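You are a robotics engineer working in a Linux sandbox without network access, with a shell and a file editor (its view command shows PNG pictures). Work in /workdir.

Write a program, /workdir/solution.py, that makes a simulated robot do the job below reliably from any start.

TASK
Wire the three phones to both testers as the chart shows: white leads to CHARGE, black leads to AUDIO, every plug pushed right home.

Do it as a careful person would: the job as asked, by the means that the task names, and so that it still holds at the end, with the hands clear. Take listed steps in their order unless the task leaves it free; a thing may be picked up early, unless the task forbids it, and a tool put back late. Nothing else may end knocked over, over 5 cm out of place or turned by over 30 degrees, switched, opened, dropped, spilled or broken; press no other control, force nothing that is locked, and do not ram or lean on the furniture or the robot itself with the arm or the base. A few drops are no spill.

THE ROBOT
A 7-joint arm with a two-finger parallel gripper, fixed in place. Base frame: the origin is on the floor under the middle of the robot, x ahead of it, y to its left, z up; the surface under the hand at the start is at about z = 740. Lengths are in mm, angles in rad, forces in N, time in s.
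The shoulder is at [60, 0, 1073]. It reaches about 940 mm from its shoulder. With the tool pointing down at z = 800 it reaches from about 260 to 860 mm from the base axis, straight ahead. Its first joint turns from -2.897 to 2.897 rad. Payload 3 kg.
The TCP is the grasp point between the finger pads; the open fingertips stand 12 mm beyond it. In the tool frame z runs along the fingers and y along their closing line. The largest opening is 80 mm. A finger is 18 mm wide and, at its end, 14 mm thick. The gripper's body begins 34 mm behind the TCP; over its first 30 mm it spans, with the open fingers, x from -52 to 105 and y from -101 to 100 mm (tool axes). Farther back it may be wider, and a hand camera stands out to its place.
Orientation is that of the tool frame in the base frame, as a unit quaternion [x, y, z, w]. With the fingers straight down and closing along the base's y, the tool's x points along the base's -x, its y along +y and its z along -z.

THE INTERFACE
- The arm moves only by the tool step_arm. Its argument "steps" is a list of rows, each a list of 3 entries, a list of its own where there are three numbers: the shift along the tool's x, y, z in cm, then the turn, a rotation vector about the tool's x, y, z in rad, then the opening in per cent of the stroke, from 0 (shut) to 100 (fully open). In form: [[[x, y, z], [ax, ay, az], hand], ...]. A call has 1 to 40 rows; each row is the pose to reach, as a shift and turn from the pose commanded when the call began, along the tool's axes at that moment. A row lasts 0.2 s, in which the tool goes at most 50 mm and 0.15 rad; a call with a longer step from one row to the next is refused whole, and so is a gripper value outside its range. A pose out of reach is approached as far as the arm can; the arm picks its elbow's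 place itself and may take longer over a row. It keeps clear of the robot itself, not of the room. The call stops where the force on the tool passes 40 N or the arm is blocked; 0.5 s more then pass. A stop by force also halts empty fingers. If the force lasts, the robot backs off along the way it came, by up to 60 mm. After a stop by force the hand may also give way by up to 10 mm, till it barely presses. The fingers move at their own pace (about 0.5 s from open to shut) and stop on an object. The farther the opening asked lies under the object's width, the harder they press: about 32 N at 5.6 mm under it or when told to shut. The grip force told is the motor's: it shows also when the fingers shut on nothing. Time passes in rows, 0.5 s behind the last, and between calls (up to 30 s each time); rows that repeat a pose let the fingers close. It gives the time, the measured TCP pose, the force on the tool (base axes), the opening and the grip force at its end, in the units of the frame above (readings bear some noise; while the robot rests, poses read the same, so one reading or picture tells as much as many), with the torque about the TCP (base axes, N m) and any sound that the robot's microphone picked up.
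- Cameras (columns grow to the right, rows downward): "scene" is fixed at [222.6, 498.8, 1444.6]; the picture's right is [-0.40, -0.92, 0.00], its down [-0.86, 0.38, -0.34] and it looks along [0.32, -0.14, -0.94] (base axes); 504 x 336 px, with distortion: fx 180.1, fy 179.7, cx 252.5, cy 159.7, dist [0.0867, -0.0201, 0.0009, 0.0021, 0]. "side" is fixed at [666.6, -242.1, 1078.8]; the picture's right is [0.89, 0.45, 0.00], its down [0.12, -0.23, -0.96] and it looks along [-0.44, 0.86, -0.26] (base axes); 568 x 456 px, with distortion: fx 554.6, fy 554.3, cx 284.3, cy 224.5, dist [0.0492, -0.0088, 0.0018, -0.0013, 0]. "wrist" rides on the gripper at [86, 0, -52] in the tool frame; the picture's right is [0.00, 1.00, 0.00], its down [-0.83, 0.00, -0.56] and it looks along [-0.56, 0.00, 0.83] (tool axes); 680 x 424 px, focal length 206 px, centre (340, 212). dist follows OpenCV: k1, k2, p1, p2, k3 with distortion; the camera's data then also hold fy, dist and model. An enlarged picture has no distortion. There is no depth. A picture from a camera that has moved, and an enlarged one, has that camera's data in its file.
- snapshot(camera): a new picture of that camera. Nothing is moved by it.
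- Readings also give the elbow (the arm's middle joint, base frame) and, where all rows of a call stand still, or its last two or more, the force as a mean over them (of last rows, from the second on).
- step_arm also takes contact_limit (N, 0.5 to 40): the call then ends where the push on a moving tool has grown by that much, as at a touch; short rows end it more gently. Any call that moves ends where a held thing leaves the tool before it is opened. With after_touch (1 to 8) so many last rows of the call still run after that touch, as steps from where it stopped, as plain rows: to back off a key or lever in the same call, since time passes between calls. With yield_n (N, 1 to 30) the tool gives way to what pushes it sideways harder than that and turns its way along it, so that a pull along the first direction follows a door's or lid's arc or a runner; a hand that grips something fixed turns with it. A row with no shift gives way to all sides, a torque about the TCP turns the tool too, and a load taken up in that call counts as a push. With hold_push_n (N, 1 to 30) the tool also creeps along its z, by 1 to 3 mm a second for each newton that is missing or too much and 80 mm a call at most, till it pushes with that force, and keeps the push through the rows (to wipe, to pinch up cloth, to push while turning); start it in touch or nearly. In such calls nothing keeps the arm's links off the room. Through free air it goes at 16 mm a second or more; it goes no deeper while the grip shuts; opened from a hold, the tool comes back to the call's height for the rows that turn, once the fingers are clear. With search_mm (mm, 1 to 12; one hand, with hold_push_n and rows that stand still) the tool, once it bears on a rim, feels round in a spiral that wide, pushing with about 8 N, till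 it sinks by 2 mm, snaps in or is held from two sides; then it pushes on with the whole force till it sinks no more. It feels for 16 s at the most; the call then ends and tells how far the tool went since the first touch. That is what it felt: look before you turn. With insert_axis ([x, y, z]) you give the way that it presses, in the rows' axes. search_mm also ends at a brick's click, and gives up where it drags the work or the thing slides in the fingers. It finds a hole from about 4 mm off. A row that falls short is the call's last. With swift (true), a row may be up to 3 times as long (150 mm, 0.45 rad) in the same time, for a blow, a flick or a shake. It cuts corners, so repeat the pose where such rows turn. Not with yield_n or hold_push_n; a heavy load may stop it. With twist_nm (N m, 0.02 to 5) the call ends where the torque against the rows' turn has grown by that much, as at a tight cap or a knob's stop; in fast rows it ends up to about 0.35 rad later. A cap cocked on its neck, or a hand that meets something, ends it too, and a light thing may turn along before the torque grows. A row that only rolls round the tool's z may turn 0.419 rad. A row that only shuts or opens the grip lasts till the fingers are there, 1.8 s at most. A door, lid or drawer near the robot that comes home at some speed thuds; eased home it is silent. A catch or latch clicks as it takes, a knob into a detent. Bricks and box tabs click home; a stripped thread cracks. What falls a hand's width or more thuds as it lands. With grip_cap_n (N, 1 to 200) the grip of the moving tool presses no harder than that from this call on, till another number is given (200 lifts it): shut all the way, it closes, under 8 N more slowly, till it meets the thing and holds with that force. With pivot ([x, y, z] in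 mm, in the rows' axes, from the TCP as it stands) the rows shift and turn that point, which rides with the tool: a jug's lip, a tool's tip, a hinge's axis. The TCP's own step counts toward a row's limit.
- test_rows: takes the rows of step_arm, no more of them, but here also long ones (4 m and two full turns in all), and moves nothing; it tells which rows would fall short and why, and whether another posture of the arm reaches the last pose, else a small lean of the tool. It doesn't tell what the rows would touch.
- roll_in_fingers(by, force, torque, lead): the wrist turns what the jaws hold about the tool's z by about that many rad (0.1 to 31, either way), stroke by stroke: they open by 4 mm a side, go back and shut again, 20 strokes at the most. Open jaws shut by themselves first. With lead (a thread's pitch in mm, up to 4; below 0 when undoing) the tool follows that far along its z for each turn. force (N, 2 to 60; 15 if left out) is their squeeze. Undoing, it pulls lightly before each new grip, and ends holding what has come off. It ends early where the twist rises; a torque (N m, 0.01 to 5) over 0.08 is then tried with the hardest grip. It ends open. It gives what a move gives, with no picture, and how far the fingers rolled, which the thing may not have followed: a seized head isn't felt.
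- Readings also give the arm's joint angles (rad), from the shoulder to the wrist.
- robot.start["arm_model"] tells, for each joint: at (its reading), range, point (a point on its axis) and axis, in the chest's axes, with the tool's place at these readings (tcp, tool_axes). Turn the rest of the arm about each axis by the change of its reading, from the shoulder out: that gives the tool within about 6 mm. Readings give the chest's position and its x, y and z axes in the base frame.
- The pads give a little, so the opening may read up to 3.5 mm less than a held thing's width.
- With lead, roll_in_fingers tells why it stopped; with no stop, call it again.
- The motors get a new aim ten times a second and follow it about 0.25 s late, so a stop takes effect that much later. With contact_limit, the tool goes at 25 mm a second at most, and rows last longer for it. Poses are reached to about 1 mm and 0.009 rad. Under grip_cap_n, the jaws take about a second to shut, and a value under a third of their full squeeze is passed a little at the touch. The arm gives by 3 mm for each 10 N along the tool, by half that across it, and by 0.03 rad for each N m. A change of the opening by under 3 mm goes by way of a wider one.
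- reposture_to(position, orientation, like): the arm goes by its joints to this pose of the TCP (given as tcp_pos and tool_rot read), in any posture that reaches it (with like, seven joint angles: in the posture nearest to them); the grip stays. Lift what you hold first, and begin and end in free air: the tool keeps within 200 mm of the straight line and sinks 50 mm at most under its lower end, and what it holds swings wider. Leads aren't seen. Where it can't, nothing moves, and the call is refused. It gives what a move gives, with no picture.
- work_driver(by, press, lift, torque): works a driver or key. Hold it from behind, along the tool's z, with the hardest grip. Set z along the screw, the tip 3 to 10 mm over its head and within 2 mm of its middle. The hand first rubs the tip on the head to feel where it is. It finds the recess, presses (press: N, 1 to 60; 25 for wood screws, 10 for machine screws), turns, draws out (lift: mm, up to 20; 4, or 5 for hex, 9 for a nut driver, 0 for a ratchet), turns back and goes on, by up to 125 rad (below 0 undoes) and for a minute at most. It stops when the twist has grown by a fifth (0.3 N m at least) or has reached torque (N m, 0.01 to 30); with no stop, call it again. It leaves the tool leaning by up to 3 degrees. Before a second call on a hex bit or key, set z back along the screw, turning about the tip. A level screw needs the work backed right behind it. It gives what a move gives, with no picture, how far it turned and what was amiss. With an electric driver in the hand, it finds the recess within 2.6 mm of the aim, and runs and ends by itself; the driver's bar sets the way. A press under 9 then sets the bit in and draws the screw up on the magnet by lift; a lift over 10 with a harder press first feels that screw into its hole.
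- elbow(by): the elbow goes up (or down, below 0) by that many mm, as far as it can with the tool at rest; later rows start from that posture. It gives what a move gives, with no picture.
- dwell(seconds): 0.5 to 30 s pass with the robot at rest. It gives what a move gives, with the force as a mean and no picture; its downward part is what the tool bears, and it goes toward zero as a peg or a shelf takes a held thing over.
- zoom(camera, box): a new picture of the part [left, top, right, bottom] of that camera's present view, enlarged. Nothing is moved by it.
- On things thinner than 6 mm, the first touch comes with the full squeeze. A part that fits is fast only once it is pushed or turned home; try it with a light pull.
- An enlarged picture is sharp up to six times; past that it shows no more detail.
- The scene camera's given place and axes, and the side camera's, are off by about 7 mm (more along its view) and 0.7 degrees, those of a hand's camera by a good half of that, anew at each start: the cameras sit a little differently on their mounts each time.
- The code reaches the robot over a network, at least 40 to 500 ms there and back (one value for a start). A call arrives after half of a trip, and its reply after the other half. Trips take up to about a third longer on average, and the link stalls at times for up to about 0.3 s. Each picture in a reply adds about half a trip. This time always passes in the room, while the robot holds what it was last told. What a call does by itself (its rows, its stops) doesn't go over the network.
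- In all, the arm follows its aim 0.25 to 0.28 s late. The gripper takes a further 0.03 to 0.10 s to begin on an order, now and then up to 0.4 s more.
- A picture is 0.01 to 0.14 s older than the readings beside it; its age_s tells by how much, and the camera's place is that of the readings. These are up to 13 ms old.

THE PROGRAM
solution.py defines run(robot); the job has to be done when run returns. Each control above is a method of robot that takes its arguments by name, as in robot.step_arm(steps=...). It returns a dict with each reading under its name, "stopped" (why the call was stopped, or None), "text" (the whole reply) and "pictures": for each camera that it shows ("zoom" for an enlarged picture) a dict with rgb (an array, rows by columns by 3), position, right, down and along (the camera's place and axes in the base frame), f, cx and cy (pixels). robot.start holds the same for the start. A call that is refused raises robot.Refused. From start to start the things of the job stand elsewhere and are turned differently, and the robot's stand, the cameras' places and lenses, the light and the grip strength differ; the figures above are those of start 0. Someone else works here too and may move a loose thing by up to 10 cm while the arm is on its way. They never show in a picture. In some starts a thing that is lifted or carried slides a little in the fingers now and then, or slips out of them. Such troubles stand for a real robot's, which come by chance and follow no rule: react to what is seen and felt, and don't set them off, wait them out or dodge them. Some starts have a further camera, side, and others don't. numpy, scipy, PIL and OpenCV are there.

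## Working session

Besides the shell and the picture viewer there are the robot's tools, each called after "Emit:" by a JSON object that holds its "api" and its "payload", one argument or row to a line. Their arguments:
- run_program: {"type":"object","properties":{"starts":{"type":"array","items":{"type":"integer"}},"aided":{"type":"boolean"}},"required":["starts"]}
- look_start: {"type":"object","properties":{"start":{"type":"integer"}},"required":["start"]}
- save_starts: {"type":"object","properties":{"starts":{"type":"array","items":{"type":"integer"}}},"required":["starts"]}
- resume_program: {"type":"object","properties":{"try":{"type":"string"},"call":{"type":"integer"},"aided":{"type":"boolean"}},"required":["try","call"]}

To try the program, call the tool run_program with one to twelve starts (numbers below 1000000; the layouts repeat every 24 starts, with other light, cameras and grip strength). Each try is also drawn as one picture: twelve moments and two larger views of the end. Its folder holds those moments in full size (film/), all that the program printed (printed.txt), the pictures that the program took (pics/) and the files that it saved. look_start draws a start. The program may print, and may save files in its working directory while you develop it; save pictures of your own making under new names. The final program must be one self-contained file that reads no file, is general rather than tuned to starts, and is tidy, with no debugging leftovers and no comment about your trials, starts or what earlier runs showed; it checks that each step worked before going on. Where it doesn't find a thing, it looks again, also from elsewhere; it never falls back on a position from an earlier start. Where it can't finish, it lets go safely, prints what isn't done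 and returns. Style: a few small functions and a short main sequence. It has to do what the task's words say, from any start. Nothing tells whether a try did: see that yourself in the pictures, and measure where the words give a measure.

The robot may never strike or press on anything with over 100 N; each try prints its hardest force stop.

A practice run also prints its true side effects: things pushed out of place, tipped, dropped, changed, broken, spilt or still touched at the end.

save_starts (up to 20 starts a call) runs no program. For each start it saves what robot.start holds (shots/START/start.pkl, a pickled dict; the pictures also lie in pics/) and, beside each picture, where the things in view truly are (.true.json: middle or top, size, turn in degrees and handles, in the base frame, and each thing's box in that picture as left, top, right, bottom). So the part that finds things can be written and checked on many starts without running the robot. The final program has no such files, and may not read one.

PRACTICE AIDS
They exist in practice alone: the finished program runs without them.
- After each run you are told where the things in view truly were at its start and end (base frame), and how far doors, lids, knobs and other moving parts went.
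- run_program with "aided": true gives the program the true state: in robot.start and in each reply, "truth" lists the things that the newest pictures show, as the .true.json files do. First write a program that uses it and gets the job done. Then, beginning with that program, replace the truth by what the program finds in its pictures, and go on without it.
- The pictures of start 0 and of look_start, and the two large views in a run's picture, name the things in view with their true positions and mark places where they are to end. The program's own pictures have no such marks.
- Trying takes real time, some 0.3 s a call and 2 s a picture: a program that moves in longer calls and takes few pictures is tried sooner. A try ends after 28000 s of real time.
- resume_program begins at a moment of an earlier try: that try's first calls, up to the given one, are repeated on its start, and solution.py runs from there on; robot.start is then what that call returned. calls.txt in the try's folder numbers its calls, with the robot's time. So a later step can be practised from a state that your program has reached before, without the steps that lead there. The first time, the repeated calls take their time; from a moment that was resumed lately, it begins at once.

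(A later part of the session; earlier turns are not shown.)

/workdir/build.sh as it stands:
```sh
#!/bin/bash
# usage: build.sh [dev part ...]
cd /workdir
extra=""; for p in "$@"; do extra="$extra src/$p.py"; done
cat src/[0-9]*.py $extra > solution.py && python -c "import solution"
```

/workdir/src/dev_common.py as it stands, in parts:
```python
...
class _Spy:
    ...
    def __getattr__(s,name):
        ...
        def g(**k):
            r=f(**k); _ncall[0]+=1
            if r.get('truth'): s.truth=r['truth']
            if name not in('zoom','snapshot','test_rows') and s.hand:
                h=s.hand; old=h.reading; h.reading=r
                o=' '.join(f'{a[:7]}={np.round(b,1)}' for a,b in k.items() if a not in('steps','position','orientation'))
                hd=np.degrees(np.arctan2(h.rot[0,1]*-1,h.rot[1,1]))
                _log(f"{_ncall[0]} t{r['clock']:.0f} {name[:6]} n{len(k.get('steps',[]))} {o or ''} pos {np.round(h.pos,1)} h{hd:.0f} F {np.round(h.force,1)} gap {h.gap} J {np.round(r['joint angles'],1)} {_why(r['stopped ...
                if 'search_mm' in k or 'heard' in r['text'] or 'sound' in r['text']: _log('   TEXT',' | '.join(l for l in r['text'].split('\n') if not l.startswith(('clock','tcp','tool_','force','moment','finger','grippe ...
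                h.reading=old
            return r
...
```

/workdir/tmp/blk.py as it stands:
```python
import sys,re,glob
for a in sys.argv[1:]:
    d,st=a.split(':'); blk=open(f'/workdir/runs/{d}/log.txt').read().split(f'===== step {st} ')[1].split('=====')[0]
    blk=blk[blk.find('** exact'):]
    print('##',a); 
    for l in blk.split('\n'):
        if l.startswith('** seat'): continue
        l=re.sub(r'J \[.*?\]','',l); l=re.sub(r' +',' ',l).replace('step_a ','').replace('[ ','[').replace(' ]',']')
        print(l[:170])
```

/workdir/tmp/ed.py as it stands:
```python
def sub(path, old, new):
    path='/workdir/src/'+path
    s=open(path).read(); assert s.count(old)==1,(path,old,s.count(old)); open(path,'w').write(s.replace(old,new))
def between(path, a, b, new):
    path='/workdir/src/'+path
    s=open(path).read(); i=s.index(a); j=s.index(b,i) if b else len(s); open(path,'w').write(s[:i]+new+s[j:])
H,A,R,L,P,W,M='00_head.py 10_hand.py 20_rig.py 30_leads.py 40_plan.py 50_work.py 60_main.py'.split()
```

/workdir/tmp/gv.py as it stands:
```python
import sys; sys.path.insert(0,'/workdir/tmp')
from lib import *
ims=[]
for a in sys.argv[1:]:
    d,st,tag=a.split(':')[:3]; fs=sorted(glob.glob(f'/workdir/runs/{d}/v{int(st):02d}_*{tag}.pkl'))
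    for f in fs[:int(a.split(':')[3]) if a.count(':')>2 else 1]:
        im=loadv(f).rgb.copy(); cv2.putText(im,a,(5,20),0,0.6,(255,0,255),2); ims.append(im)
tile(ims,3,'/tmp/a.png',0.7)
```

```bash
cd /workdir/tmp; python gv.py 024_start165:1:held:2 024_start165:2:held:2 024_start165:3:held 024_start165:12:held 024_start165:15:held 024_start165:19:held  024_start163:19:held 024_start163:20:held 024_start175:2:held 024_start166:7:held; grep -n -B3 "ready: \[j-166" ../runs/024_start165/log.txt | cut -c1-190 | grep -v "^--" | awk 'NR<=12 || NR>68'
```

```text
115-113 t253 step_a n6 contact=6 pos [ -34.1 -165.9   47.5] h0 F [0.1 0.1 0. ] gap 7.3 J [ 0.9  0.6  0.   2.  -0.   0.6  0.2]  
116-114 t254 step_a n3  pos [ -34.3 -165.9   47.4] h0 F [ 0.  -0.1 -0.6] gap 7.3 J [ 0.9  0.6  0.   2.  -0.   0.6  0.2]  
117-115 t256 step_a n3  pos [ -33.2 -166.2   47.2] h-0 F [-0.1 -0.1 -0. ] gap 7.3 J [ 0.9  0.6  0.   1.9 -0.   0.6  0.2]  
118:** ready: [j-166] front at [-19.8  -0.3   0.1]  TRUE black front [ -20.8 -166. ] z36.0 h0 tilt87
159-154 t356 step_a n3  pos [-120.6  -47.5   23.4] h-43 F [-0.4 -1.1 -0.8] gap 6.7 J [ 1.1  0.6  0.1  2.1 -0.1  0.4  1.2]  
160-155 t366 step_a n17 contact=8 pos [ -57.8 -166.4   63.7] h0 F [-0.1  1.3 -1. ] gap 6.7 J [ 0.5  0.6  0.4  2.  -0.4  0.6  0.4]  
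161-156 t367 step_a n6 contact=6 pos [ -43.1 -166.    48.6] h-0 F [-1.  -0.6  2.8] gap 6.7 J [ 0.6  0.7  0.4  2.  -0.4  0.6  0.4] touch 
162:** ready: [j-166] front at [-29.9  -0.    4.3]  TRUE black front [ -30.7 -166. ] z39.0 h0 tilt91
179-** pushed False False [-12.3 -11.3  11.5]
180-171 t426 step_a n5  pos [ -41.1 -176.3   57. ] h0 F [ 0.3 -0.3 -0.4] gap 6.7 J [ 0.6  0.6  0.3  1.9 -0.4  0.7  0.4]  
181-172 t428 step_a n5 contact=6 pos [ -41.8 -167.3   45.1] h-0 F [-1.7 -1.3  2.8] gap 6.7 J [ 0.7  0.6  0.2  2.1 -0.6  0.3  0.6] touch 
182:** ready: [j-166] front at [-26.8  -1.6   1.4]  TRUE black front [ -28.6 -168.1] z37.0 h0 tilt106
1072-1004 t2408 step_a n3  pos [ -59.  -161.3   26.1] h23 F [-0.4 -0.  -0.8] gap 8.0 J [ 0.9  0.6  0.1  2.2  0.5  0.  -0.7]  
1073-1005 t2413 step_a n10 contact=8 pos [ -61.4 -166.8   67.6] h-0 F [-0.3  0.3 -0.1] gap 8.0 J [ 1.3  0.6 -0.3  2.2  0.6  0.1 -0.3]  
1074-1006 t2416 step_a n6 contact=6 pos [ -41.2 -166.2   51.1] h-0 F [0.8 0.6 0.6] gap 8.0 J [ 1.3  0.6 -0.3  2.1  0.6  0.1 -0.3] touch 
1075:** ready: [j-166] front at [-24.3  -0.2   3.4] 
1096-1024 t2474 step_a n3  pos [ -39.2 -167.    46.4] h-0 F [-1.   1.8  1.3] gap 8.1 J [ 1.   0.7  0.   2.2  0.6 -0.2 -0.4]  
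1097-1025 t2476 step_a n3  pos [ -38.8 -166.2   46.9] h-0 F [-1.3  1.4  1.3] gap 8.1 J [ 1.   0.7  0.   2.2  0.6 -0.2 -0.4]  
1098-1026 t2477 step_a n3  pos [ -39.1 -166.1   45.9] h-0 F [-0.7  1.5  1. ] gap 8.1 J [ 1.   0.7  0.   2.2  0.6 -0.2 -0.4]  
1099:** ready: [j-166] front at [-19.7  -0.1  -0.3] 
```

View /tmp/a.png

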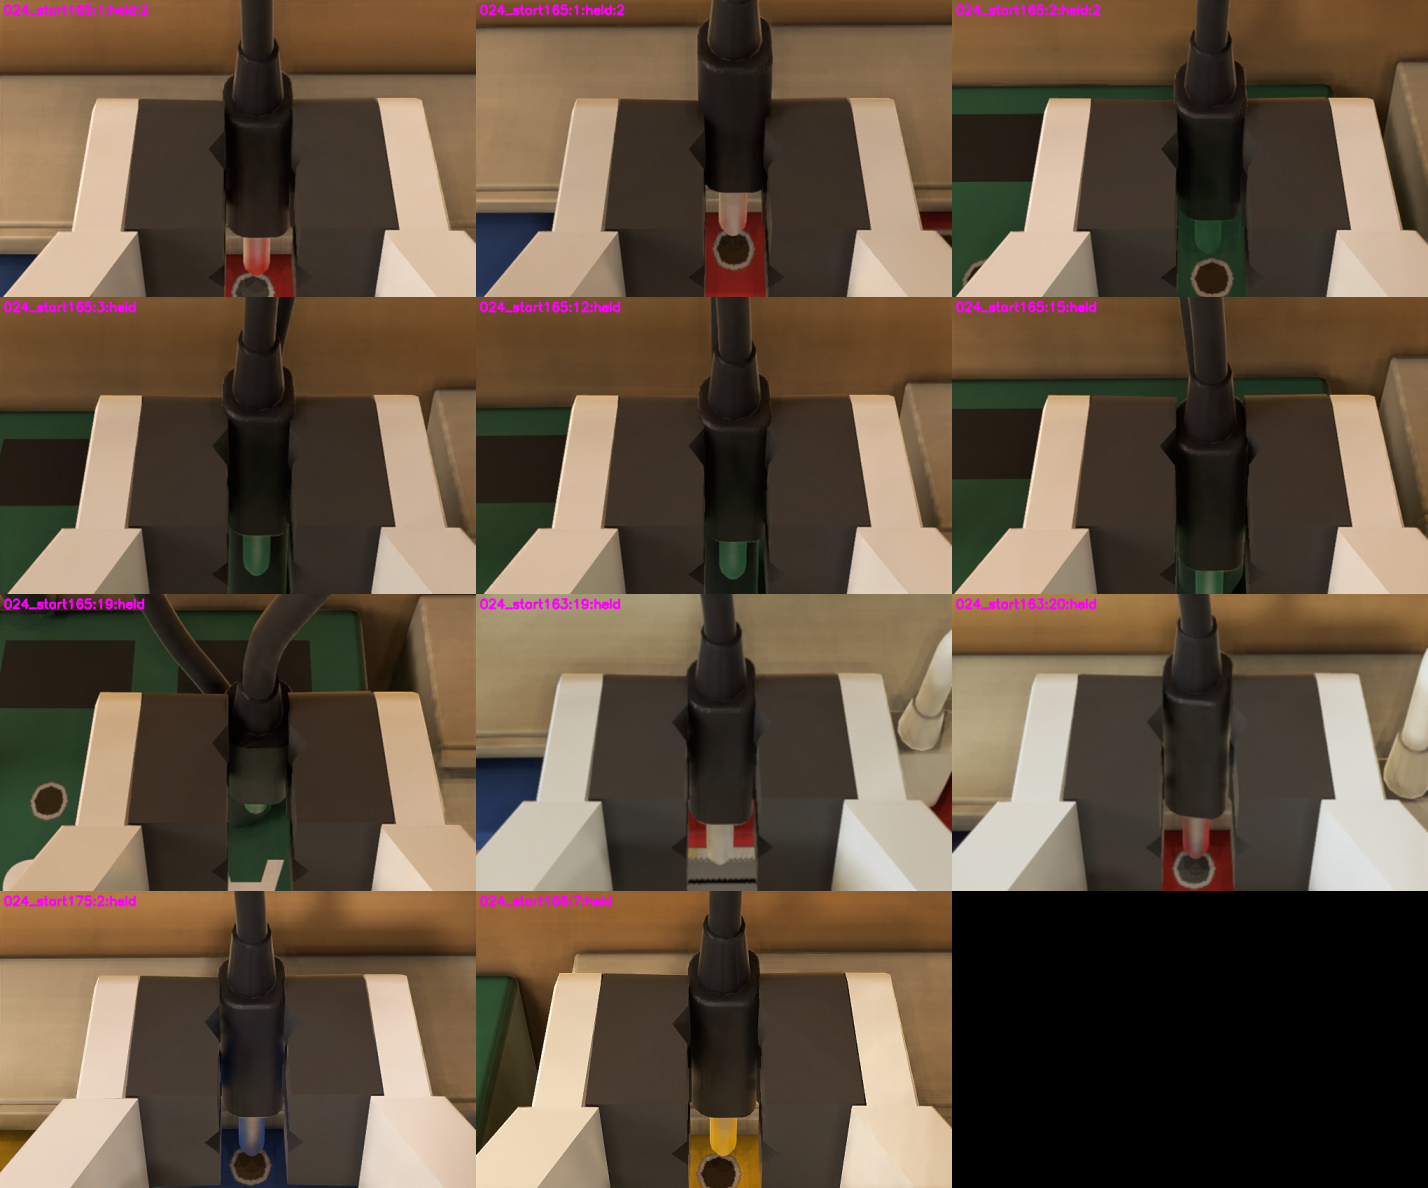

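```bash
cd /workdir/tmp; python - <<'EOF'
from ed import *
sub('dev_common.py','''gap {h.gap} J''','''gap {h.gap} G{r['gripper_force']} J''')
EOF
cd ..; echo "MAX_STEPS=2" > src/dev_short.py; ./build.sh dev_common dev_log dev_short; python tmp/blk.py 023_start127:35 | head -5; grep -n -B6 -A2 "STOP" runs/023_start127/log.txt | grep -v "search_\|TEXT" | cut -c1-230 | tail -32
```

```text
## 023_start127:35
** exact 0.6s j(-104,-118,44|42) [-104.3 -118.4] z 23.4 p 0 
** hold 0.2s cable [-155. -159. 32.] h34 lean 0.0 skew 0.00 w3.3 entry [0. 0.] clutter 0
1145 t2326 n7 pos [-153.8 -159.3 65.4] h35 F [0.4 0.4 0.] gap 0.0 
1146 t2328 n5 contact=8 pos [-153.8 -159.7 41.9] h35 F [0.1 -0.2 0.1] gap 0.0 
294-309 t659 step_a n8 contact=3 pos [ -70.8 -175.1   15.6] h2 F [ 0.1 -0.6  1.5] gap 19.1 J [-0.1  0.7  0.5  2.2 -0.8  0.5  0.3] touch 
295-310 t660 step_a n1  pos [ -70.9 -175.1   15.5] h2 F [-0.5  0.2  0.8] gap 19.1 J [-0.1  0.7  0.5  2.2 -0.8  0.5  0.3]  
296:311 t662 step_a n5  pos [ -60.9 -170.6   26.7] h2 F [0.5 0.9 1.4] gap 0.0 J [-0.   0.7  0.5  2.2 -0.8  0.5  0.3] STOP stopped in row 1: the force on the tool passed its limit at 148 N (the readings are from after the stop); th
297-!! pinch: the fingers shut to 0.0 mm
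298-PRINT Trying again: the fingers shut to 0.0 mm
--
322-336 t722 step_a n6 contact=6 pos [ -33.2 -165.4   42.6] h-0 F [ 0.   0.7 -0.2] gap 6.8 J [-0.   0.7  0.6  2.1 -0.7  0.6  0.3]  
323-337 t724 step_a n3  pos [ -33.3 -165.5   42.8] h-0 F [-0.1 -0.  -0.1] gap 6.8 J [-0.   0.7  0.6  2.1 -0.7  0.6  0.3]  
324-338 t725 step_a n3  pos [ -33.8 -165.7   44.2] h-0 F [ 0.1 -0.  -0.2] gap 6.8 J [-0.1  0.7  0.6  2.1 -0.7  0.6  0.3]  
325-** ready: [j-166] front at [-20.1   0.3  -0.2] 
326-340 t728 step_a n14 contact=5 pos [ -27.8 -166.2   44.4] h-0 F [-1.1  0.8 -0.4] gap 6.8 J [-0.1  0.7  0.6  2.1 -0.7  0.6  0.3] touch 
327-341 t729 step_a n1  pos [ -27.8 -166.2   44.4] h-0 F [-2.1 -0.6 -1. ] gap 6.8 J [-0.1  0.7  0.6  2.1 -0.7  0.6  0.3]  
330-343 t736 step_a n8 contact=10.1 pos [ -15.2 -166.6   43.9] h0 F [-0.4 -0.1 -0.6] gap 6.8 J [-0.   0.7  0.6  2.  -0.7  0.6  0.2] touch 
--
383-395 t843 step_a n6 contact=6 pos [ -37.2 -109.7   43.6] h-0 F [-0.4  0.6  0. ] gap 6.5 J [ 0.6  0.5  0.1  2.3  0.1 -0.  -0.2]  
384-396 t844 step_a n3  pos [ -37.2 -110.5   43.4] h-0 F [-0.1 -0.2 -0.2] gap 6.5 J [ 0.6  0.5  0.1  2.3  0.1 -0.  -0.2]  
385-397 t846 step_a n3  pos [ -36.7 -110.    44.8] h0 F [-0.   0.2 -0.3] gap 6.5 J [ 0.6  0.5  0.1  2.3  0.1 -0.  -0.2]  
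386-** ready: [j-110] front at [-20.2   0.    0.3]  TRUE black front [ -19.2 -110.1] z33.0 h-0 tilt90
387-399 t849 step_a n14 contact=5 pos [ -29.5 -110.3   45.2] h0 F [-0.5 -1.1  1. ] gap 6.5 J [ 0.6  0.5  0.1  2.3  0.1 -0.  -0.2] touch 
388-400 t850 step_a n1  pos [ -30.2 -109.6   44.1] h0 F [-0.2 -1.1 -0.3] gap 6.5 J [ 0.6  0.5  0.1  2.3  0.1 -0.  -0.2]  
391-402 t856 step_a n9 contact=10.3 pos [ -20.3 -110.4   46. ] h0 F [-1.4 -0.3  0.1] gap 6.5 J [ 0.6  0.6  0.1  2.3  0.1  0.  -0.2] touch 
392-403 t857 step_a n1  pos [ -20.3 -110.4   46. ] h0 F [-0.  -0.1 -0.5] gap 6.5 J [ 0.6  0.6  0.1  2.3  0.1  0.  -0.2]  
393-404 t858 step_a n1  pos [ -20.6 -110.3   46. ] h0 F [ 2.3 -0.3 -0.7] gap 6.5 J [ 0.6  0.6  0.1  2.3  0.1  0.  -0.2]  
396-406 t862 step_a n7 contact=14.7 pos [ -16.2 -110.2   46. ] h0 F [-0.8  0.6 -1.8] gap 6.5 J [ 0.6  0.6  0.1  2.3  0.1  0.  -0.2] touch 
--
1030-1056 t2174 step_a n3  pos [ -53.2 -197.8   43. ] h0 F [-0.2 -0.3  0.3] gap 3.8 J [ 0.1  0.6  0.4  2.1 -0.5  0.5  0.1]  
1031-** ready: [j-198] front at [-19.9   0.4  -0.5] 
1032-1058 t2177 step_a n13 contact=5 pos [ -38.4 -198.2   43.3] h0 F [0.4 0.4 0.4] gap 3.8 J [ 0.1  0.6  0.4  2.1 -0.5  0.5  0.1] touch 
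1033-1059 t2180 step_a n10 contact=16.0 pos [ -36.8 -198.4   42.3] h0 F [-3.4 -1.4  1.7] gap 3.8 J [ 0.1  0.6  0.4  2.1 -0.5  0.5  0.1] touch 
1034-1060 t2181 step_a n1  pos [ -36.7 -198.3   42.4] h0 F [-0.5 -0.9  0.8] gap 3.8 J [ 0.1  0.6  0.4  2.1 -0.5  0.5  0.1]  
1035-1061 t2182 step_a n1  pos [ -37.  -198.3   43.7] h0 F [ 2.  -0.4 -0.7] gap 3.8 J [ 0.1  0.6  0.4  2.1 -0.5  0.5  0.1]  
1038-1063 t2192 step_a n7 contact=8.5 pos [ -32.9 -199.2   44. ] h0 F [2.3 0.6 0.9] gap 3.5 J [ 0.1  0.6  0.4  2.1 -0.4  0.6  0. ] touch 
```

Emit:
{"api": "run_program", "payload": {
  "starts": [165,175],
  "aided": true
}}

```text
start 165: the program ran to its end; ended at 208 s after 101 calls; force stops 0; side effects: none; picture: runs/025_start165/film.png
truly, at the start (base frame, mm): white usb lead middle [72.0, 630.0, 742.0]; wide white plug middle [120.0, 747.0, 744.0], turned -32.0 degrees; slim white plug middle [156.0, 725.0, 743.0], turned -32.0 degrees; white usb lead middle [108.0, 571.0, 742.0]; wide white plug middle [176.0, 678.0, 744.0], turned -42.0 degrees; slim white plug middle [207.0, 650.0, 743.0], turned -42.0 degrees; white usb lead middle [175.0, 537.0, 742.0]; wide white plug middle [249.0, 640.0, 744.0], turned -45.0 degrees; slim white plug middle [278.0, 611.0, 743.0], turned -45.0 degrees; black audio lead middle [239.0, 474.0, 744.0]; black plug middle [298.0, 587.0, 744.0], turned -37.0 degrees; black plug middle [332.0, 562.0, 744.0], turned -37.0 degrees; black audio lead middle [192.0, 429.0, 742.0]; black plug middle [289.0, 517.0, 744.0], turned -57.0 degrees; black plug middle [312.0, 481.0, 744.0], turned -57.0 degrees; black audio lead middle [464.0, 302.0, 742.0]
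truly, at the end (base frame, mm): white usb lead middle [72.0, 630.0, 742.0]; wide white plug middle [120.0, 747.0, 744.0], turned -32.0 degrees; slim white plug middle [156.0, 725.0, 743.0], turned -32.0 degrees; white usb lead middle [108.0, 571.0, 742.0]; wide white plug middle [176.0, 678.0, 744.0], turned -42.0 degrees; slim white plug middle [207.0, 650.0, 743.0], turned -42.0 degrees; white usb lead middle [175.0, 537.0, 742.0]; wide white plug middle [249.0, 640.0, 744.0], turned -45.0 degrees; slim white plug middle [278.0, 611.0, 743.0], turned -45.0 degrees; black audio lead middle [297.0, 500.0, 756.0]; black plug middle [286.0, 671.0, 775.0], turned -45.0 degrees; black plug middle [465.0, 482.0, 773.0], turned -46.0 degrees; black audio lead middle [192.0, 429.0, 742.0]; black plug middle [289.0, 517.0, 744.0], turned -57.0 degrees; black plug middle [312.0, 481.0, 744.0], turned -57.0 degrees; black audio lead middle [464.0, 302.0, 742.0]
2 steps: Not done: these sockets are still empty: [('wide', 230.0), ('wide', 198.0), ('wide', 166.0), ('slim', 89.0), ('slim', 3.0), ('slim', -83.0), ('jack', -24.0), ('jack', -110.0), ('jack', -166.0), ('jack', -198.0), ('jack', -230.0)]

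start 175: the program ran to its end; ended at 169 s after 99 calls; force stops 0; side effects: none; picture: runs/025_start175/film.png
truly, at the start (base frame, mm): white usb lead middle [126.0, 535.0, 742.0]; wide white plug middle [207.0, 632.0, 744.0], turned -48.0 degrees; slim white plug middle [235.0, 601.0, 743.0], turned -48.0 degrees; white usb lead middle [154.0, 459.0, 742.0]; wide white plug middle [264.0, 523.0, 744.0], turned -71.0 degrees; slim white plug middle [278.0, 483.0, 743.0], turned -71.0 degrees; white usb lead middle [270.0, 382.0, 742.0]; wide white plug middle [364.0, 467.0, 744.0], turned -58.0 degrees; slim white plug middle [387.0, 432.0, 743.0], turned -58.0 degrees; black audio lead middle [380.0, 232.0, 743.0]; black plug middle [398.0, 360.0, 744.0], turned -22.0 degrees; black plug middle [436.0, 349.0, 744.0], turned -21.0 degrees; black audio lead middle [409.0, 229.0, 744.0]; black plug middle [493.0, 327.0, 744.0], turned -46.0 degrees; black plug middle [521.0, 296.0, 744.0], turned -49.0 degrees; black audio lead middle [605.0, 158.0, 742.0]
truly, at the end (base frame, mm): white usb lead middle [126.0, 535.0, 742.0]; wide white plug middle [207.0, 632.0, 744.0], turned -48.0 degrees; slim white plug middle [235.0, 601.0, 743.0], turned -48.0 degrees; white usb lead middle [154.0, 459.0, 742.0]; wide white plug middle [264.0, 523.0, 744.0], turned -71.0 degrees; slim white plug middle [278.0, 483.0, 743.0], turned -71.0 degrees; white usb lead middle [270.0, 382.0, 742.0]; wide white plug middle [364.0, 467.0, 744.0], turned -58.0 degrees; slim white plug middle [387.0, 432.0, 743.0], turned -58.0 degrees; black audio lead middle [437.0, 245.0, 749.0]; black plug middle [433.0, 375.0, 744.0], turned -48.0 degrees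; black plug middle [599.0, 288.0, 775.0], turned -45.0 degrees; black audio lead middle [465.0, 206.0, 743.0]; black plug middle [526.0, 328.0, 744.0], turned -16.0 degrees; black plug middle [527.0, 300.0, 744.0], turned -16.0 degrees; black audio lead middle [605.0, 158.0, 742.0]
2 steps: Not done: these sockets are still empty: [('wide', 230.0), ('wide', 198.0), ('wide', 166.0), ('slim', 89.0), ('slim', 3.0), ('slim', -83.0), ('jack', 62.0), ('jack', -24.0), ('jack', -110.0), ('jack', -166.0), ('jack', -198.0)]
```

```bash
cd /workdir/tmp; for s in 165:1 165:2 175:1 175:2; do python blk.py 025_start$s | grep -v TEXT | awk '/grip_ca=6/{p=1} p&&n++<13' | cut -c1-130; echo; done
```

```text
36 t53 n6 grip_ca=6.0 pos [-64.7 -6. 14.7] h8 F [-0.1 -0.1 -0.] gap 6.9 G33.3 
37 t55 n3 grip_ca=200.0 pos [-64.7 -6. 14.7] h8 F [-0.2 0.2 -0.1] gap 6.9 G33.8 
** gripped gap 6.9 above 1.2 TRUE black front [-51.5 -4.4] z4.0 h8 tilt90
39 t56 n2 pos [-65.1 -6.3 24.4] h8 F [-0.4 0.1 0.8] gap 6.9 G33.4 
40 t63 n14 contact=8 pos [-60.5 63. 64.2] h-0 F [0.1 0.3 -0.2] gap 6.9 G33.9 
41 t65 n6 contact=6 pos [-34.7 62.1 45.9] h-0 F [-0.8 -0.4 -0.4] gap 6.9 G33.8 
42 t66 n3 pos [-34.7 62.3 46.3] h-0 F [0.1 0.1 -0.2] gap 6.9 G33.8 
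43 t68 n3 pos [-34.1 61.6 45.1] h-0 F [-0.1 -0.4 -0.7] gap 6.9 G33.9 
44 t69 n3 pos [-34.6 62.5 46.3] h-0 F [-0. 0.1 -0.4] gap 6.9 G33.9 
45 t70 n3 pos [-33.4 62. 45.4] h-0 F [0. 0. -0.1] gap 6.9 G33.6 
** ready: [j62] front at [-19.3 0. -0.3] TRUE black front [-19.6 61.7] z35.0 h0 tilt90
47 t73 n13 contact=5 pos [-19.1 62. 45.3] h-0 F [-0.1 -0.1 -0.6] gap 6.9 G34.0 touch 
48 t76 n10 contact=15.9 pos [-13.3 62.7 45.1] h-0 F [-0.6 -1.5 -0.4] gap 6.9 G33.3 touch 

73 t112 n6 grip_ca=6.0 pos [-56.6 -47. 13.8] h10 F [-0.2 0.1 0.1] gap 7.8 G7.3 
74 t114 n3 grip_ca=200.0 pos [-56.6 -47. 13.8] h10 F [0.1 0.3 -0.1] gap 7.8 G7.0 
** gripped gap 7.8 above 0.3 TRUE black front [-45.8 -45.1] z4.0 h10 tilt91
76 t115 n2 pos [-57.7 -47.9 23.5] h10 F [-0.5 -0.2 0.5] gap 7.8 G6.6 
77 t125 n18 contact=8 pos [-55.5 -197.9 62.7] h0 F [-0.6 -0.5 0.] gap 7.8 G6.8 
78 t127 n6 contact=6 pos [-31.5 -197.6 44.] h0 F [0.5 0.2 0.1] gap 7.8 G6.5 
79 t129 n3 pos [-31.3 -197.4 44.3] h0 F [-0. -0.3 -0.1] gap 7.8 G6.3 
80 t130 n3 pos [-30.7 -198.2 45.7] h0 F [-0.2 0.1 0.1] gap 7.8 G6.8 
81 t131 n3 pos [-31.5 -198.3 45.2] h-0 F [0.1 -0.2 0.1] gap 7.8 G7.1 
** ready: [j-198] front at [-19.6 -0.3 0.4] TRUE black front [-19.5 -198.5] z36.0 h0 tilt91
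83 t134 n13 contact=5 pos [-17. -197.8 44.2] h-0 F [2.1 -0.3 -0.4] gap 7.8 G6.4 touch 
84 t137 n10 contact=16.0 pos [-10.5 -197.8 44.5] h0 F [-1.1 0.1 0.9] gap 7.9 G6.7 touch 
85 t138 n1 pos [-10.6 -197.8 44.5] h0 F [0.4 0.3 -1.3] gap 7.8 G6.5 

38 t53 n6 grip_ca=6.0 pos [-84.6 -74. 14.4] h25 F [0. -0. 0.3] gap 7.0 G13.7 
39 t55 n3 grip_ca=200.0 pos [-84.6 -74. 14.3] h25 F [0.3 0. 0.2] gap 7.0 G13.8 
** gripped gap 7.0 above 0.8 TRUE black front [-72.4 -68.1] z4.0 h25 tilt90
41 t56 n2 pos [-84.5 -73.1 23.2] h25 F [-0.3 0.6 0.5] gap 7.0 G14.1 
42 t66 n18 contact=8 pos [-58.5 -230.1 63.2] h0 F [-0.8 -0.1 -0.3] gap 7.0 G13.5 
43 t68 n6 contact=6 pos [-34.2 -229. 44.9] h0 F [0.1 -0.6 -0.1] gap 7.0 G13.6 
44 t70 n3 pos [-34.2 -229.2 45.1] h0 F [0. 0.1 -0.1] gap 7.0 G13.9 
45 t71 n3 pos [-33. -230. 45.9] h0 F [-0.1 -0.4 0.2] gap 7.0 G13.8 
46 t72 n3 pos [-33.1 -229.9 45.1] h0 F [-0. -0.2 -0.2] gap 7.0 G14.2 
** ready: [j-230] front at [-19.4 0.1 -0.2] TRUE black front [-19.5 -229.9] z34.0 h-0 tilt90
48 t75 n13 contact=5 pos [-19. -230.2 45.6] h0 F [0.3 -0.6 0.5] gap 7.0 G14.2 touch 
49 t78 n10 contact=16.0 pos [-10.9 -230. 44.6] h0 F [0.1 0.3 -2.4] gap 7.0 G13.7 touch 
50 t79 n1 pos [-11. -229.9 44.5] h0 F [1.2 0.3 -3.1] gap 7.0 G13.7 

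70 t106 n6 grip_ca=6.0 pos [-104. -40.1 13.6] h36 F [-0. 0.1 0.2] gap 7.4 G5.9 
71 t107 n3 grip_ca=200.0 pos [-104. -40.1 13.6] h36 F [0.1 -0. -0.2] gap 7.4 G6.3 
** gripped gap 7.4 above 0.1 TRUE black front [-93. -31.4] z4.0 h36 tilt90
73 t108 n2 pos [-104.2 -38.7 22.8] h36 F [0.6 -0.3 0.] gap 7.4 G5.4 
74 t114 n15 contact=8 pos [-60.6 -23.2 62.9] h-0 F [0. 0.3 -0.1] gap 7.4 G6.1 
75 t116 n6 contact=6 pos [-35.7 -24.5 44.8] h-0 F [-0.6 0. -0.1] gap 7.4 G5.6 
76 t117 n3 pos [-35.7 -24.3 44.9] h-0 F [-0.1 -0. -0.3] gap 7.4 G6.2 
77 t119 n3 pos [-34.8 -23.7 44.9] h-0 F [-0. -0.1 0.] gap 7.4 G5.6 
** ready: [j-24] front at [-19.7 0.3 0.3] TRUE black front [-20.7 -23.4] z36.0 h-0 tilt91
79 t122 n13 contact=5 pos [-19.3 -23.5 43.6] h-0 F [-0.6 0.7 0.1] gap 7.4 G6.2 touch 
80 t124 n9 contact=15.4 pos [-9.3 -23.6 43.4] h-0 F [-5.9 0. 0.] gap 7.7 G6.5 
81 t125 n1 pos [-9.2 -23.6 43.4] h-0 F [-5.8 -0.8 -0.4] gap 7.5 G6.4 
82 t126 n1 pos [-9.2 -23.7 43.4] h-0 F [-2.5 0.7 -1.7] gap 7.5 G5.5 
```

```bash
cd /workdir/tmp; python blk.py 024_start187:3 024_start187:4 024_start187:7 | cut -c1-150; cat hv.py | head -30; python hv.py 024_start187:3,4,5,6,7 024_start163:3,6,9
```

```text
## 024_start187:3
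** exact 0.9s s(-33,155,-19|100) [-32.8 155.2] z 2.8 p 0 TRUE slim front [-33.3 155.6] z3.0 h-20 tilt90
** hold 0.4s SQUARE [-49. 160. 15.] h-11 lean 0.3 skew 0.15 w14.9 entry [0. -8.] clutter 148
99 t192 n6 pos [-48.4 153.4 65.7] h-10 F [-0.6 -0.4 -0.2] gap 0.0 
100 t195 n7 contact=8 pos [-48.6 160.6 24.7] h-10 F [0.1 -0.1 -0.1] gap 0.0 
101 t196 n3 pos [-48.6 160.4 24.6] h-10 F [-0. -0. 0.1] gap 22.1 
102 t198 n6 contact=3 pos [-48.4 160.6 22.1] h-10 F [0.1 0.6 0.9] gap 22.1 touch 
103 t199 n3 pos [-49.1 160.2 25.7] h-10 F [0.1 -0.3 -0.] gap 31.2 
104 t201 n6 contact=3 pos [-49.3 160.2 22.3] h-10 F [-1.4 0.7 1.5] gap 31.2 touch 
105 t202 n3 pos [-47.9 159.5 25.] h-10 F [0.3 0.3 0.5] gap 40.1 
106 t203 n3 pos [-48.8 161.3 25.] h-11 F [-0. -0.2 -0.2] gap 40.1 
107 t205 n3 pos [-48.9 160.8 24.9] h-11 F [0.1 0.1 0.2] gap 40.1 
108 t206 n6 contact=3 pos [-49.1 160.4 22.4] h-11 F [-1.3 -1. 1.1] gap 40.1 touch 
!! pinch: the fingers came down on something
PRINT Trying again: the fingers came down on something
109 t208 n3 pos [-53.6 160.8 38.6] h-11 F [-0.4 -0.5 0.9] gap 40.1 
110 t209 n1 grip_ca=200.0 pos [-53.6 161. 38.4] h-11 F [-0. 0.3 -0.2] gap 35.0 
111 t217 n19 contact=6 pos [-54.2 160.2 221.2] h-11 F [-0.3 -0.4 0.2] gap 35.0 

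## 024_start187:4
** exact 0.8s s(-33,155,-19|100) [-33. 155.1] z 3.4 p 0 TRUE slim front [-33.3 155.6] z3.0 h-20 tilt90
** hold 0.4s cable [-143. 168. 12.] h62 lean 0.0 skew 0.60 w16.3 entry [0. 0.] clutter 2
122 t236 n10 pos [-143.4 168.2 63.9] h62 F [0. 0. -0.7] gap 0.0 
123 t239 n8 contact=8 pos [-143.7 166.8 22.7] h62 F [0. -0. 0.] gap 0.0 
124 t241 n3 pos [-143.7 166.8 22.8] h62 F [-0.1 -0.1 -0.1] gap 23.1 
125 t242 n3 pos [-142.5 167.7 22.] h62 F [-0.1 0.2 0.2] gap 23.1 
126 t244 n8 contact=3 pos [-142. 168.1 15.3] h62 F [-0.6 -0.1 0.7] gap 23.1 touch 
127 t245 n1 pos [-142.2 167.9 15.4] h62 F [0.6 -0.1 0.1] gap 23.1 
128 t248 n6 grip_ca=6.0 pos [-141.6 168.2 15.8] h62 F [0.3 0.3 0.1] gap 4.6 
129 t250 n3 grip_ca=200.0 pos [-141.3 167.4 16.1] h62 F [1. 0.3 0.4] gap 3.3 
** gripped gap 3.3 above 3.6 
** set_aside s(-45,219,16|0)
131 t252 n2 pos [-142.4 168.4 25.2] h62 F [0.2 -0.6 -0.2] gap 3.3 
132 t256 n12 contact=8 pos [-151.2 161. 72.3] h57 F [-0.8 -0.1 0.] gap 3.2 touch 
 TEXT heard: pop | stopped in row 8: the force on the tool changed by as much as was asked; the commanded pose now lies on the row's line, as far alon
133 t259 n5 contact=12 pos [-142.7 167.5 72.3] h62 F [-0.4 1. -0.7] gap 3.1 
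134 t263 n15 contact=3 pos [-142.6 168.5 20.4] h62 F [-0.2 0.1 -0.4] gap 3.1 
!! carry: the lead is caught, or has slipped out
!! set_aside: the lead is caught, or has slipped out
PRINT Trying again: the lead is caught, or has slipped out
135 t264 n3 pos [-142.7 168.4 20.4] h62 F [0. -0.1 0.] gap 8.0 
136 t266 n3 pos [-148.6 168.3 35.3] h62 F [0.6 -0.2 -0.5] gap 8.0 
137 t267 n1 grip_ca=200.0 pos [-148.7 168.5 35.2] h62 F [-0.1 -0.1 0.1] gap 35.1 
138 t275 n19 contact=6 pos [-148.3 168.7 219.9] h62 F [1. -0.4 0.6] gap 35.1 

## 024_start187:7
** exact 0.9s w(-11,256,35|100) [-10.6 256.4] z 3.5 p 0 TRUE wide front [-10.2 256.5] z4.0 h35 tilt90
** hold 0.5s cable [-74. 208. 14.] h41 lean 0.3 skew 0.00 w3.3 entry [-8. 12.] clutter 96
207 t405 n8 pos [-83.6 220.1 63.9] h41 F [-0.4 0.1 -0.2] gap 0.0 
208 t408 n9 contact=8 pos [-74.1 208.1 25.1] h41 F [-0.2 -0.2 -0.2] gap 0.0 
209 t410 n3 pos [-74.3 208.4 25.] h41 F [-0.2 -0. -0.2] gap 10.3 
210 t411 n3 pos [-74.2 207.2 24.] h41 F [0.2 0. -0.] gap 10.3 
211 t413 n8 contact=3 pos [-73.6 207.4 17.1] h41 F [-0.2 -0.2 1.8] gap 10.3 touch 
212 t414 n1 pos [-73.6 207.4 17.1] h41 F [-0.8 0.1 1.6] gap 10.3 
213 t416 n6 grip_ca=6.0 pos [-73.6 207.3 17.5] h41 F [0.1 -0.2 0.9] gap 0.1 
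214 t417 n3 grip_ca=200.0 pos [-73.6 207.3 17.5] h41 F [0. -0.1 0.6] gap 0.1 
!! pinch: the fingers shut to 0.1 mm
PRINT Trying again: the fingers shut to 0.1 mm
215 t419 n3 pos [-73.7 207.4 17.3] h41 F [-0.1 -0. 1.3] gap 4.1 
216 t420 n3 pos [-78.1 207.7 33.2] h41 F [-0.4 0.2 0.] gap 4.1 
217 t422 n1 grip_ca=200.0 pos [-78. 207.8 33.1] h41 F [-0. -0.1 0.1] gap 35.1 
218 t430 n19 contact=6 pos [-78.7 206.7 218.9] h41 F [-0.1 -0.6 0.6] gap 35.1 

import sys,re; sys.path.insert(0,'/workdir/tmp')
from lib import *
from S import *
ims=[]
for a in sys.argv[1:]:
    d,sts=a.split(':'); blks=open(f'/workdir/runs/{d}/log.txt').read().split('===== step ')[1:]
    for st in map(int,sts.split(',')):
        fs=sorted(glob.glob(f'/workdir/runs/{d}/v{st:02d}_*hover.pkl'))
        if not fs: continue
        v=loadv(fs[0]); im=v.rgb.copy(); blk=[b for b in blks if int(b.split()[0])==st][0]
        h=re.search(r'(SQUARE|cable|plug) \[(.*?)\] h(\S+) lean (\S+) skew (\S+) w(\S+) entry \[(.*?)\]',blk); c=np.array([340,212])
        if h:
            p=np.array(h[2].split(),float); rot=tool_axes(np.radians(float(h[3])),float(h[4])); tip=p+12*rot[:,2]; w=float(h[6])/2+3.5; e=np.r_[np.array(h[7].split(),float),0]
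            for o,lo,hi,col in ((0*e,w,w+14,(0,255,0)),(0*e,-w,-w-14,(0,255,0)),(e+10*Z,-14,14,(255,0,0))):
                q=np.array([tip+o+x*rot[:,0]+y*rot[:,1] for x,y in ((-9,lo),(9,lo),(9,hi),(-9,hi))]); cv2.polylines(im,[np.int32(v.project(q))],True,col,1)
            c=v.project(tip)
        x,y=np.clip(c-[150,130],0,[380,164]).astype(int); im=im[y:y+260,x:x+300].copy()
        cv2.putText(im,f'{d[9:]}:{st}',(5,20),0,0.6,(255,0,255),2); ims.append(im)
tile(ims,4,'/tmp/a.png',1.2)
```

View /tmp/a.png

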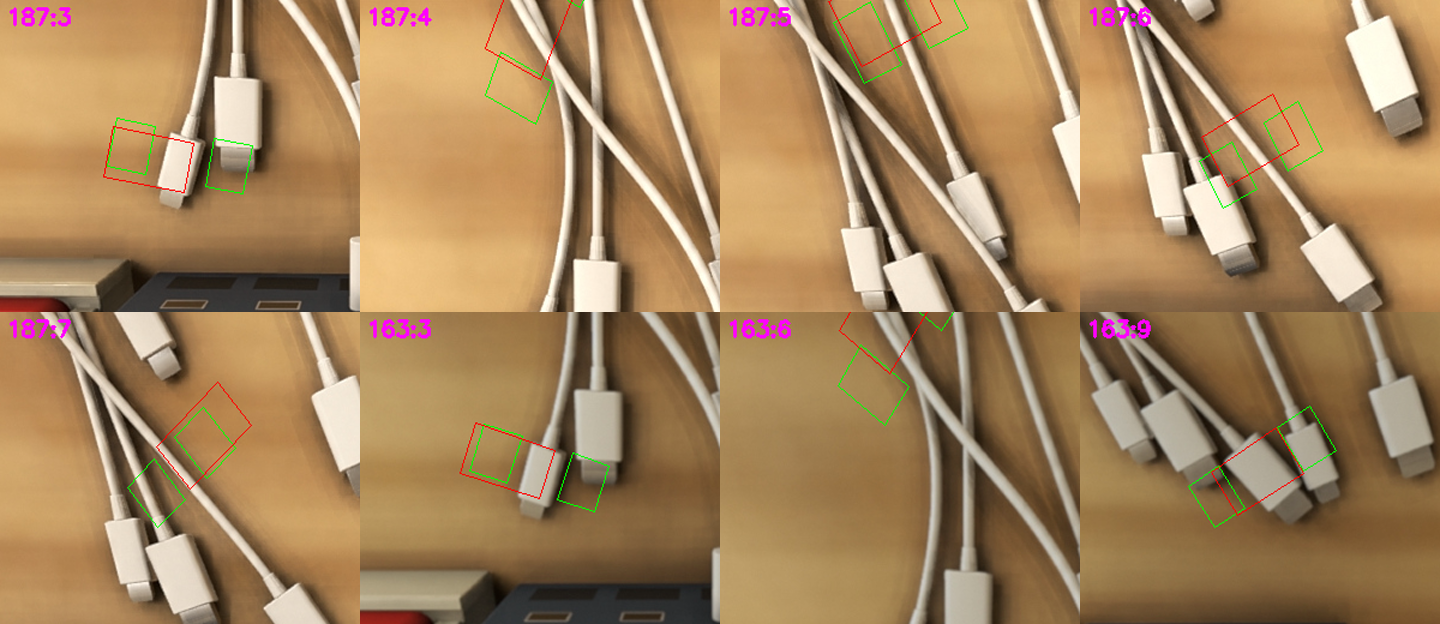

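```bash
cd /workdir/tmp; python hv.py 024_start158:7,11,12,15,18,30 024_start163:7,23,26 024_start190:8,11 024_start187:22 024_start151:9,12 024_start175:9,18; for s in 158:7 158:11 158:12 158:15 158:18 158:30 163:23 163:26 190:8 187:22; do python blk.py 024_start$s | grep -E "##|hold|contact=3" | cut -c1-110; done
```

```text
## 024_start158:7
** hold 0.4s plug [-102. 199. 14.] h22 lean 0.0 skew -0.30 w18.1 entry [-4. 8.] clutter 0
242 t397 n6 contact=3 pos [-102.2 199.3 18.8] h22 F [-0.4 0. 1.] gap 25.0 touch 
244 t400 n6 contact=3 pos [-102.2 199.1 18.8] h22 F [0.4 -0.1 0.1] gap 34.0 touch 
247 t404 n6 contact=3 pos [-101.2 200.4 18.8] h23 F [0.4 -0.9 0.3] gap 43.1 touch 
## 024_start158:11
** hold 0.7s plug [-89. 181. 14.] h4 lean 0.0 skew -0.45 w22.0 entry [0. 28.] clutter 0
371 t617 n6 contact=3 pos [-89.8 180.9 18.7] h4 F [0.9 1.1 0.2] gap 28.7 touch 
374 t620 n6 contact=3 pos [-88.7 181.3 18.7] h4 F [0.6 -0.3 0.5] gap 38.0 touch 
376 t623 n6 contact=3 pos [-88.9 181.4 18.9] h4 F [0.6 0.8 -0.1] gap 46.8 touch 
## 024_start158:12
** hold 0.3s SQUARE [-102. 164. 14.] h24 lean 0.0 skew -0.60 w31.7 entry [-12. 12.] clutter 0
397 t661 n6 contact=3 pos [-101.5 164.1 20.4] h24 F [-0.3 0.3 0.8] gap 38.9 touch 
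399 t664 n6 contact=3 pos [-101.9 163.6 20.3] h24 F [-0.8 0.4 0.4] gap 47.7 touch 
401 t666 n6 contact=3 pos [-101.2 164.3 20.2] h24 F [-0.2 0.6 0.6] gap 56.7 touch 
## 024_start158:15
** hold 0.5s SQUARE [-72. 215. 14.] h31 lean 0.0 skew -0.15 w14.9 entry [0. 0.] clutter 1
470 t789 n6 contact=3 pos [-72.8 214.3 17.] h31 F [-0.1 -0.1 1.2] gap 21.8 touch 
473 t794 n6 contact=3 pos [-71.3 215.1 17.3] h31 F [0.4 0.2 1.] gap 30.6 touch 
475 t796 n6 contact=3 pos [-71.6 214.6 18.1] h31 F [0.1 0.9 1.4] gap 39.8 touch 
## 024_start158:18
** hold 0.5s SQUARE [-80. 175. 14.] h53 lean 0.1 skew -0.15 w18.9 entry [-16. 0.] clutter 64
564 t954 n6 contact=3 pos [-79.9 174.5 21.1] h53 F [-0.2 0.4 1.2] gap 25.9 touch 
566 t957 n6 contact=3 pos [-80.3 175.4 21.2] h53 F [0.4 0.9 1.1] gap 34.7 touch 
569 t961 n6 contact=3 pos [-80.7 174.9 20.7] h53 F [-1.1 0.1 1.3] gap 43.4 touch 
## 024_start158:30
** hold 0.5s SQUARE [-108. -193. 13.] h-52 lean 0.0 skew 0.00 w8.0 entry [12. 12.] clutter 12
918 t1497 n6 contact=3 pos [-106.8 -192.7 20.2] h-52 F [0.7 0.6 0.1] gap 15.1 touch 
922 t1502 n6 contact=3 pos [-108. -193.1 20.3] h-53 F [-0. -0.4 -0.4] gap 23.6 touch 
925 t1505 n6 contact=3 pos [-107.2 -192.6 20.1] h-53 F [-0.6 -0.1 1.1] gap 33.0 touch 
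## 024_start163:23
** hold 0.5s SQUARE [-107. -57. 14.] h4 lean 0.0 skew 0.00 w8.0 entry [12. -4.] clutter 146
792 t1504 n6 contact=3 pos [-107.2 -57.9 20.] h4 F [-0.9 0.1 0.9] gap 15.2 touch 
794 t1507 n6 contact=3 pos [-107.4 -58.1 20.2] h4 F [-1. -1.1 1.5] gap 23.9 touch 
799 t1514 n6 contact=3 pos [-106.8 -57.2 20.3] h4 F [-0.1 0.2 0.] gap 32.8 touch 
## 024_start163:26
** hold 0.9s SQUARE [-111. -30. 14.] h26 lean 0.0 skew 0.00 w8.0 entry [-16. 12.] clutter 0
881 t1666 n6 contact=3 pos [-110.5 -29.9 20.] h26 F [-0.6 0.8 1.3] gap 15.1 touch 
883 t1669 n6 contact=3 pos [-110.3 -30.7 20.2] h26 F [0.4 1. 1.7] gap 23.9 touch 
888 t1675 n6 contact=3 pos [-111.1 -29.5 20.4] h26 F [-0.5 -0.5 0.9] gap 32.9 touch 
## 024_start190:8
** hold 0.5s cable [-48. 265. 15.] h1 lean 0.3 skew -0.30 w9.0 entry [0. -4.] clutter 63
282 t515 n8 contact=3 pos [-47.5 265.1 21.6] h1 F [-0.4 -0.6 0.5] gap 16.0 touch 
284 t518 n8 contact=3 pos [-48.1 265.2 22.] h1 F [-1.1 0.8 1.3] gap 25.0 touch 
286 t520 n8 contact=3 pos [-48. 265.3 22.4] h1 F [0.1 1.1 0.3] gap 33.9 touch 
## 024_start187:22
** hold 0.5s SQUARE [-85. 198. 14.] h-5 lean 0.0 skew 0.00 w12.0 entry [0. -12.] clutter 292
798 t1527 n6 contact=3 pos [-83.4 197.4 20.3] h-5 F [-0.4 0.1 0.1] gap 19.0 touch 
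800 t1530 n6 contact=3 pos [-84. 197.4 20.4] h-5 F [-0.6 0.7 0.4] gap 28.0 touch 
802 t1533 n6 contact=3 pos [-84.4 197.6 20.2] h-5 F [-0.8 -0.3 0.6] gap 37.1 touch 
```

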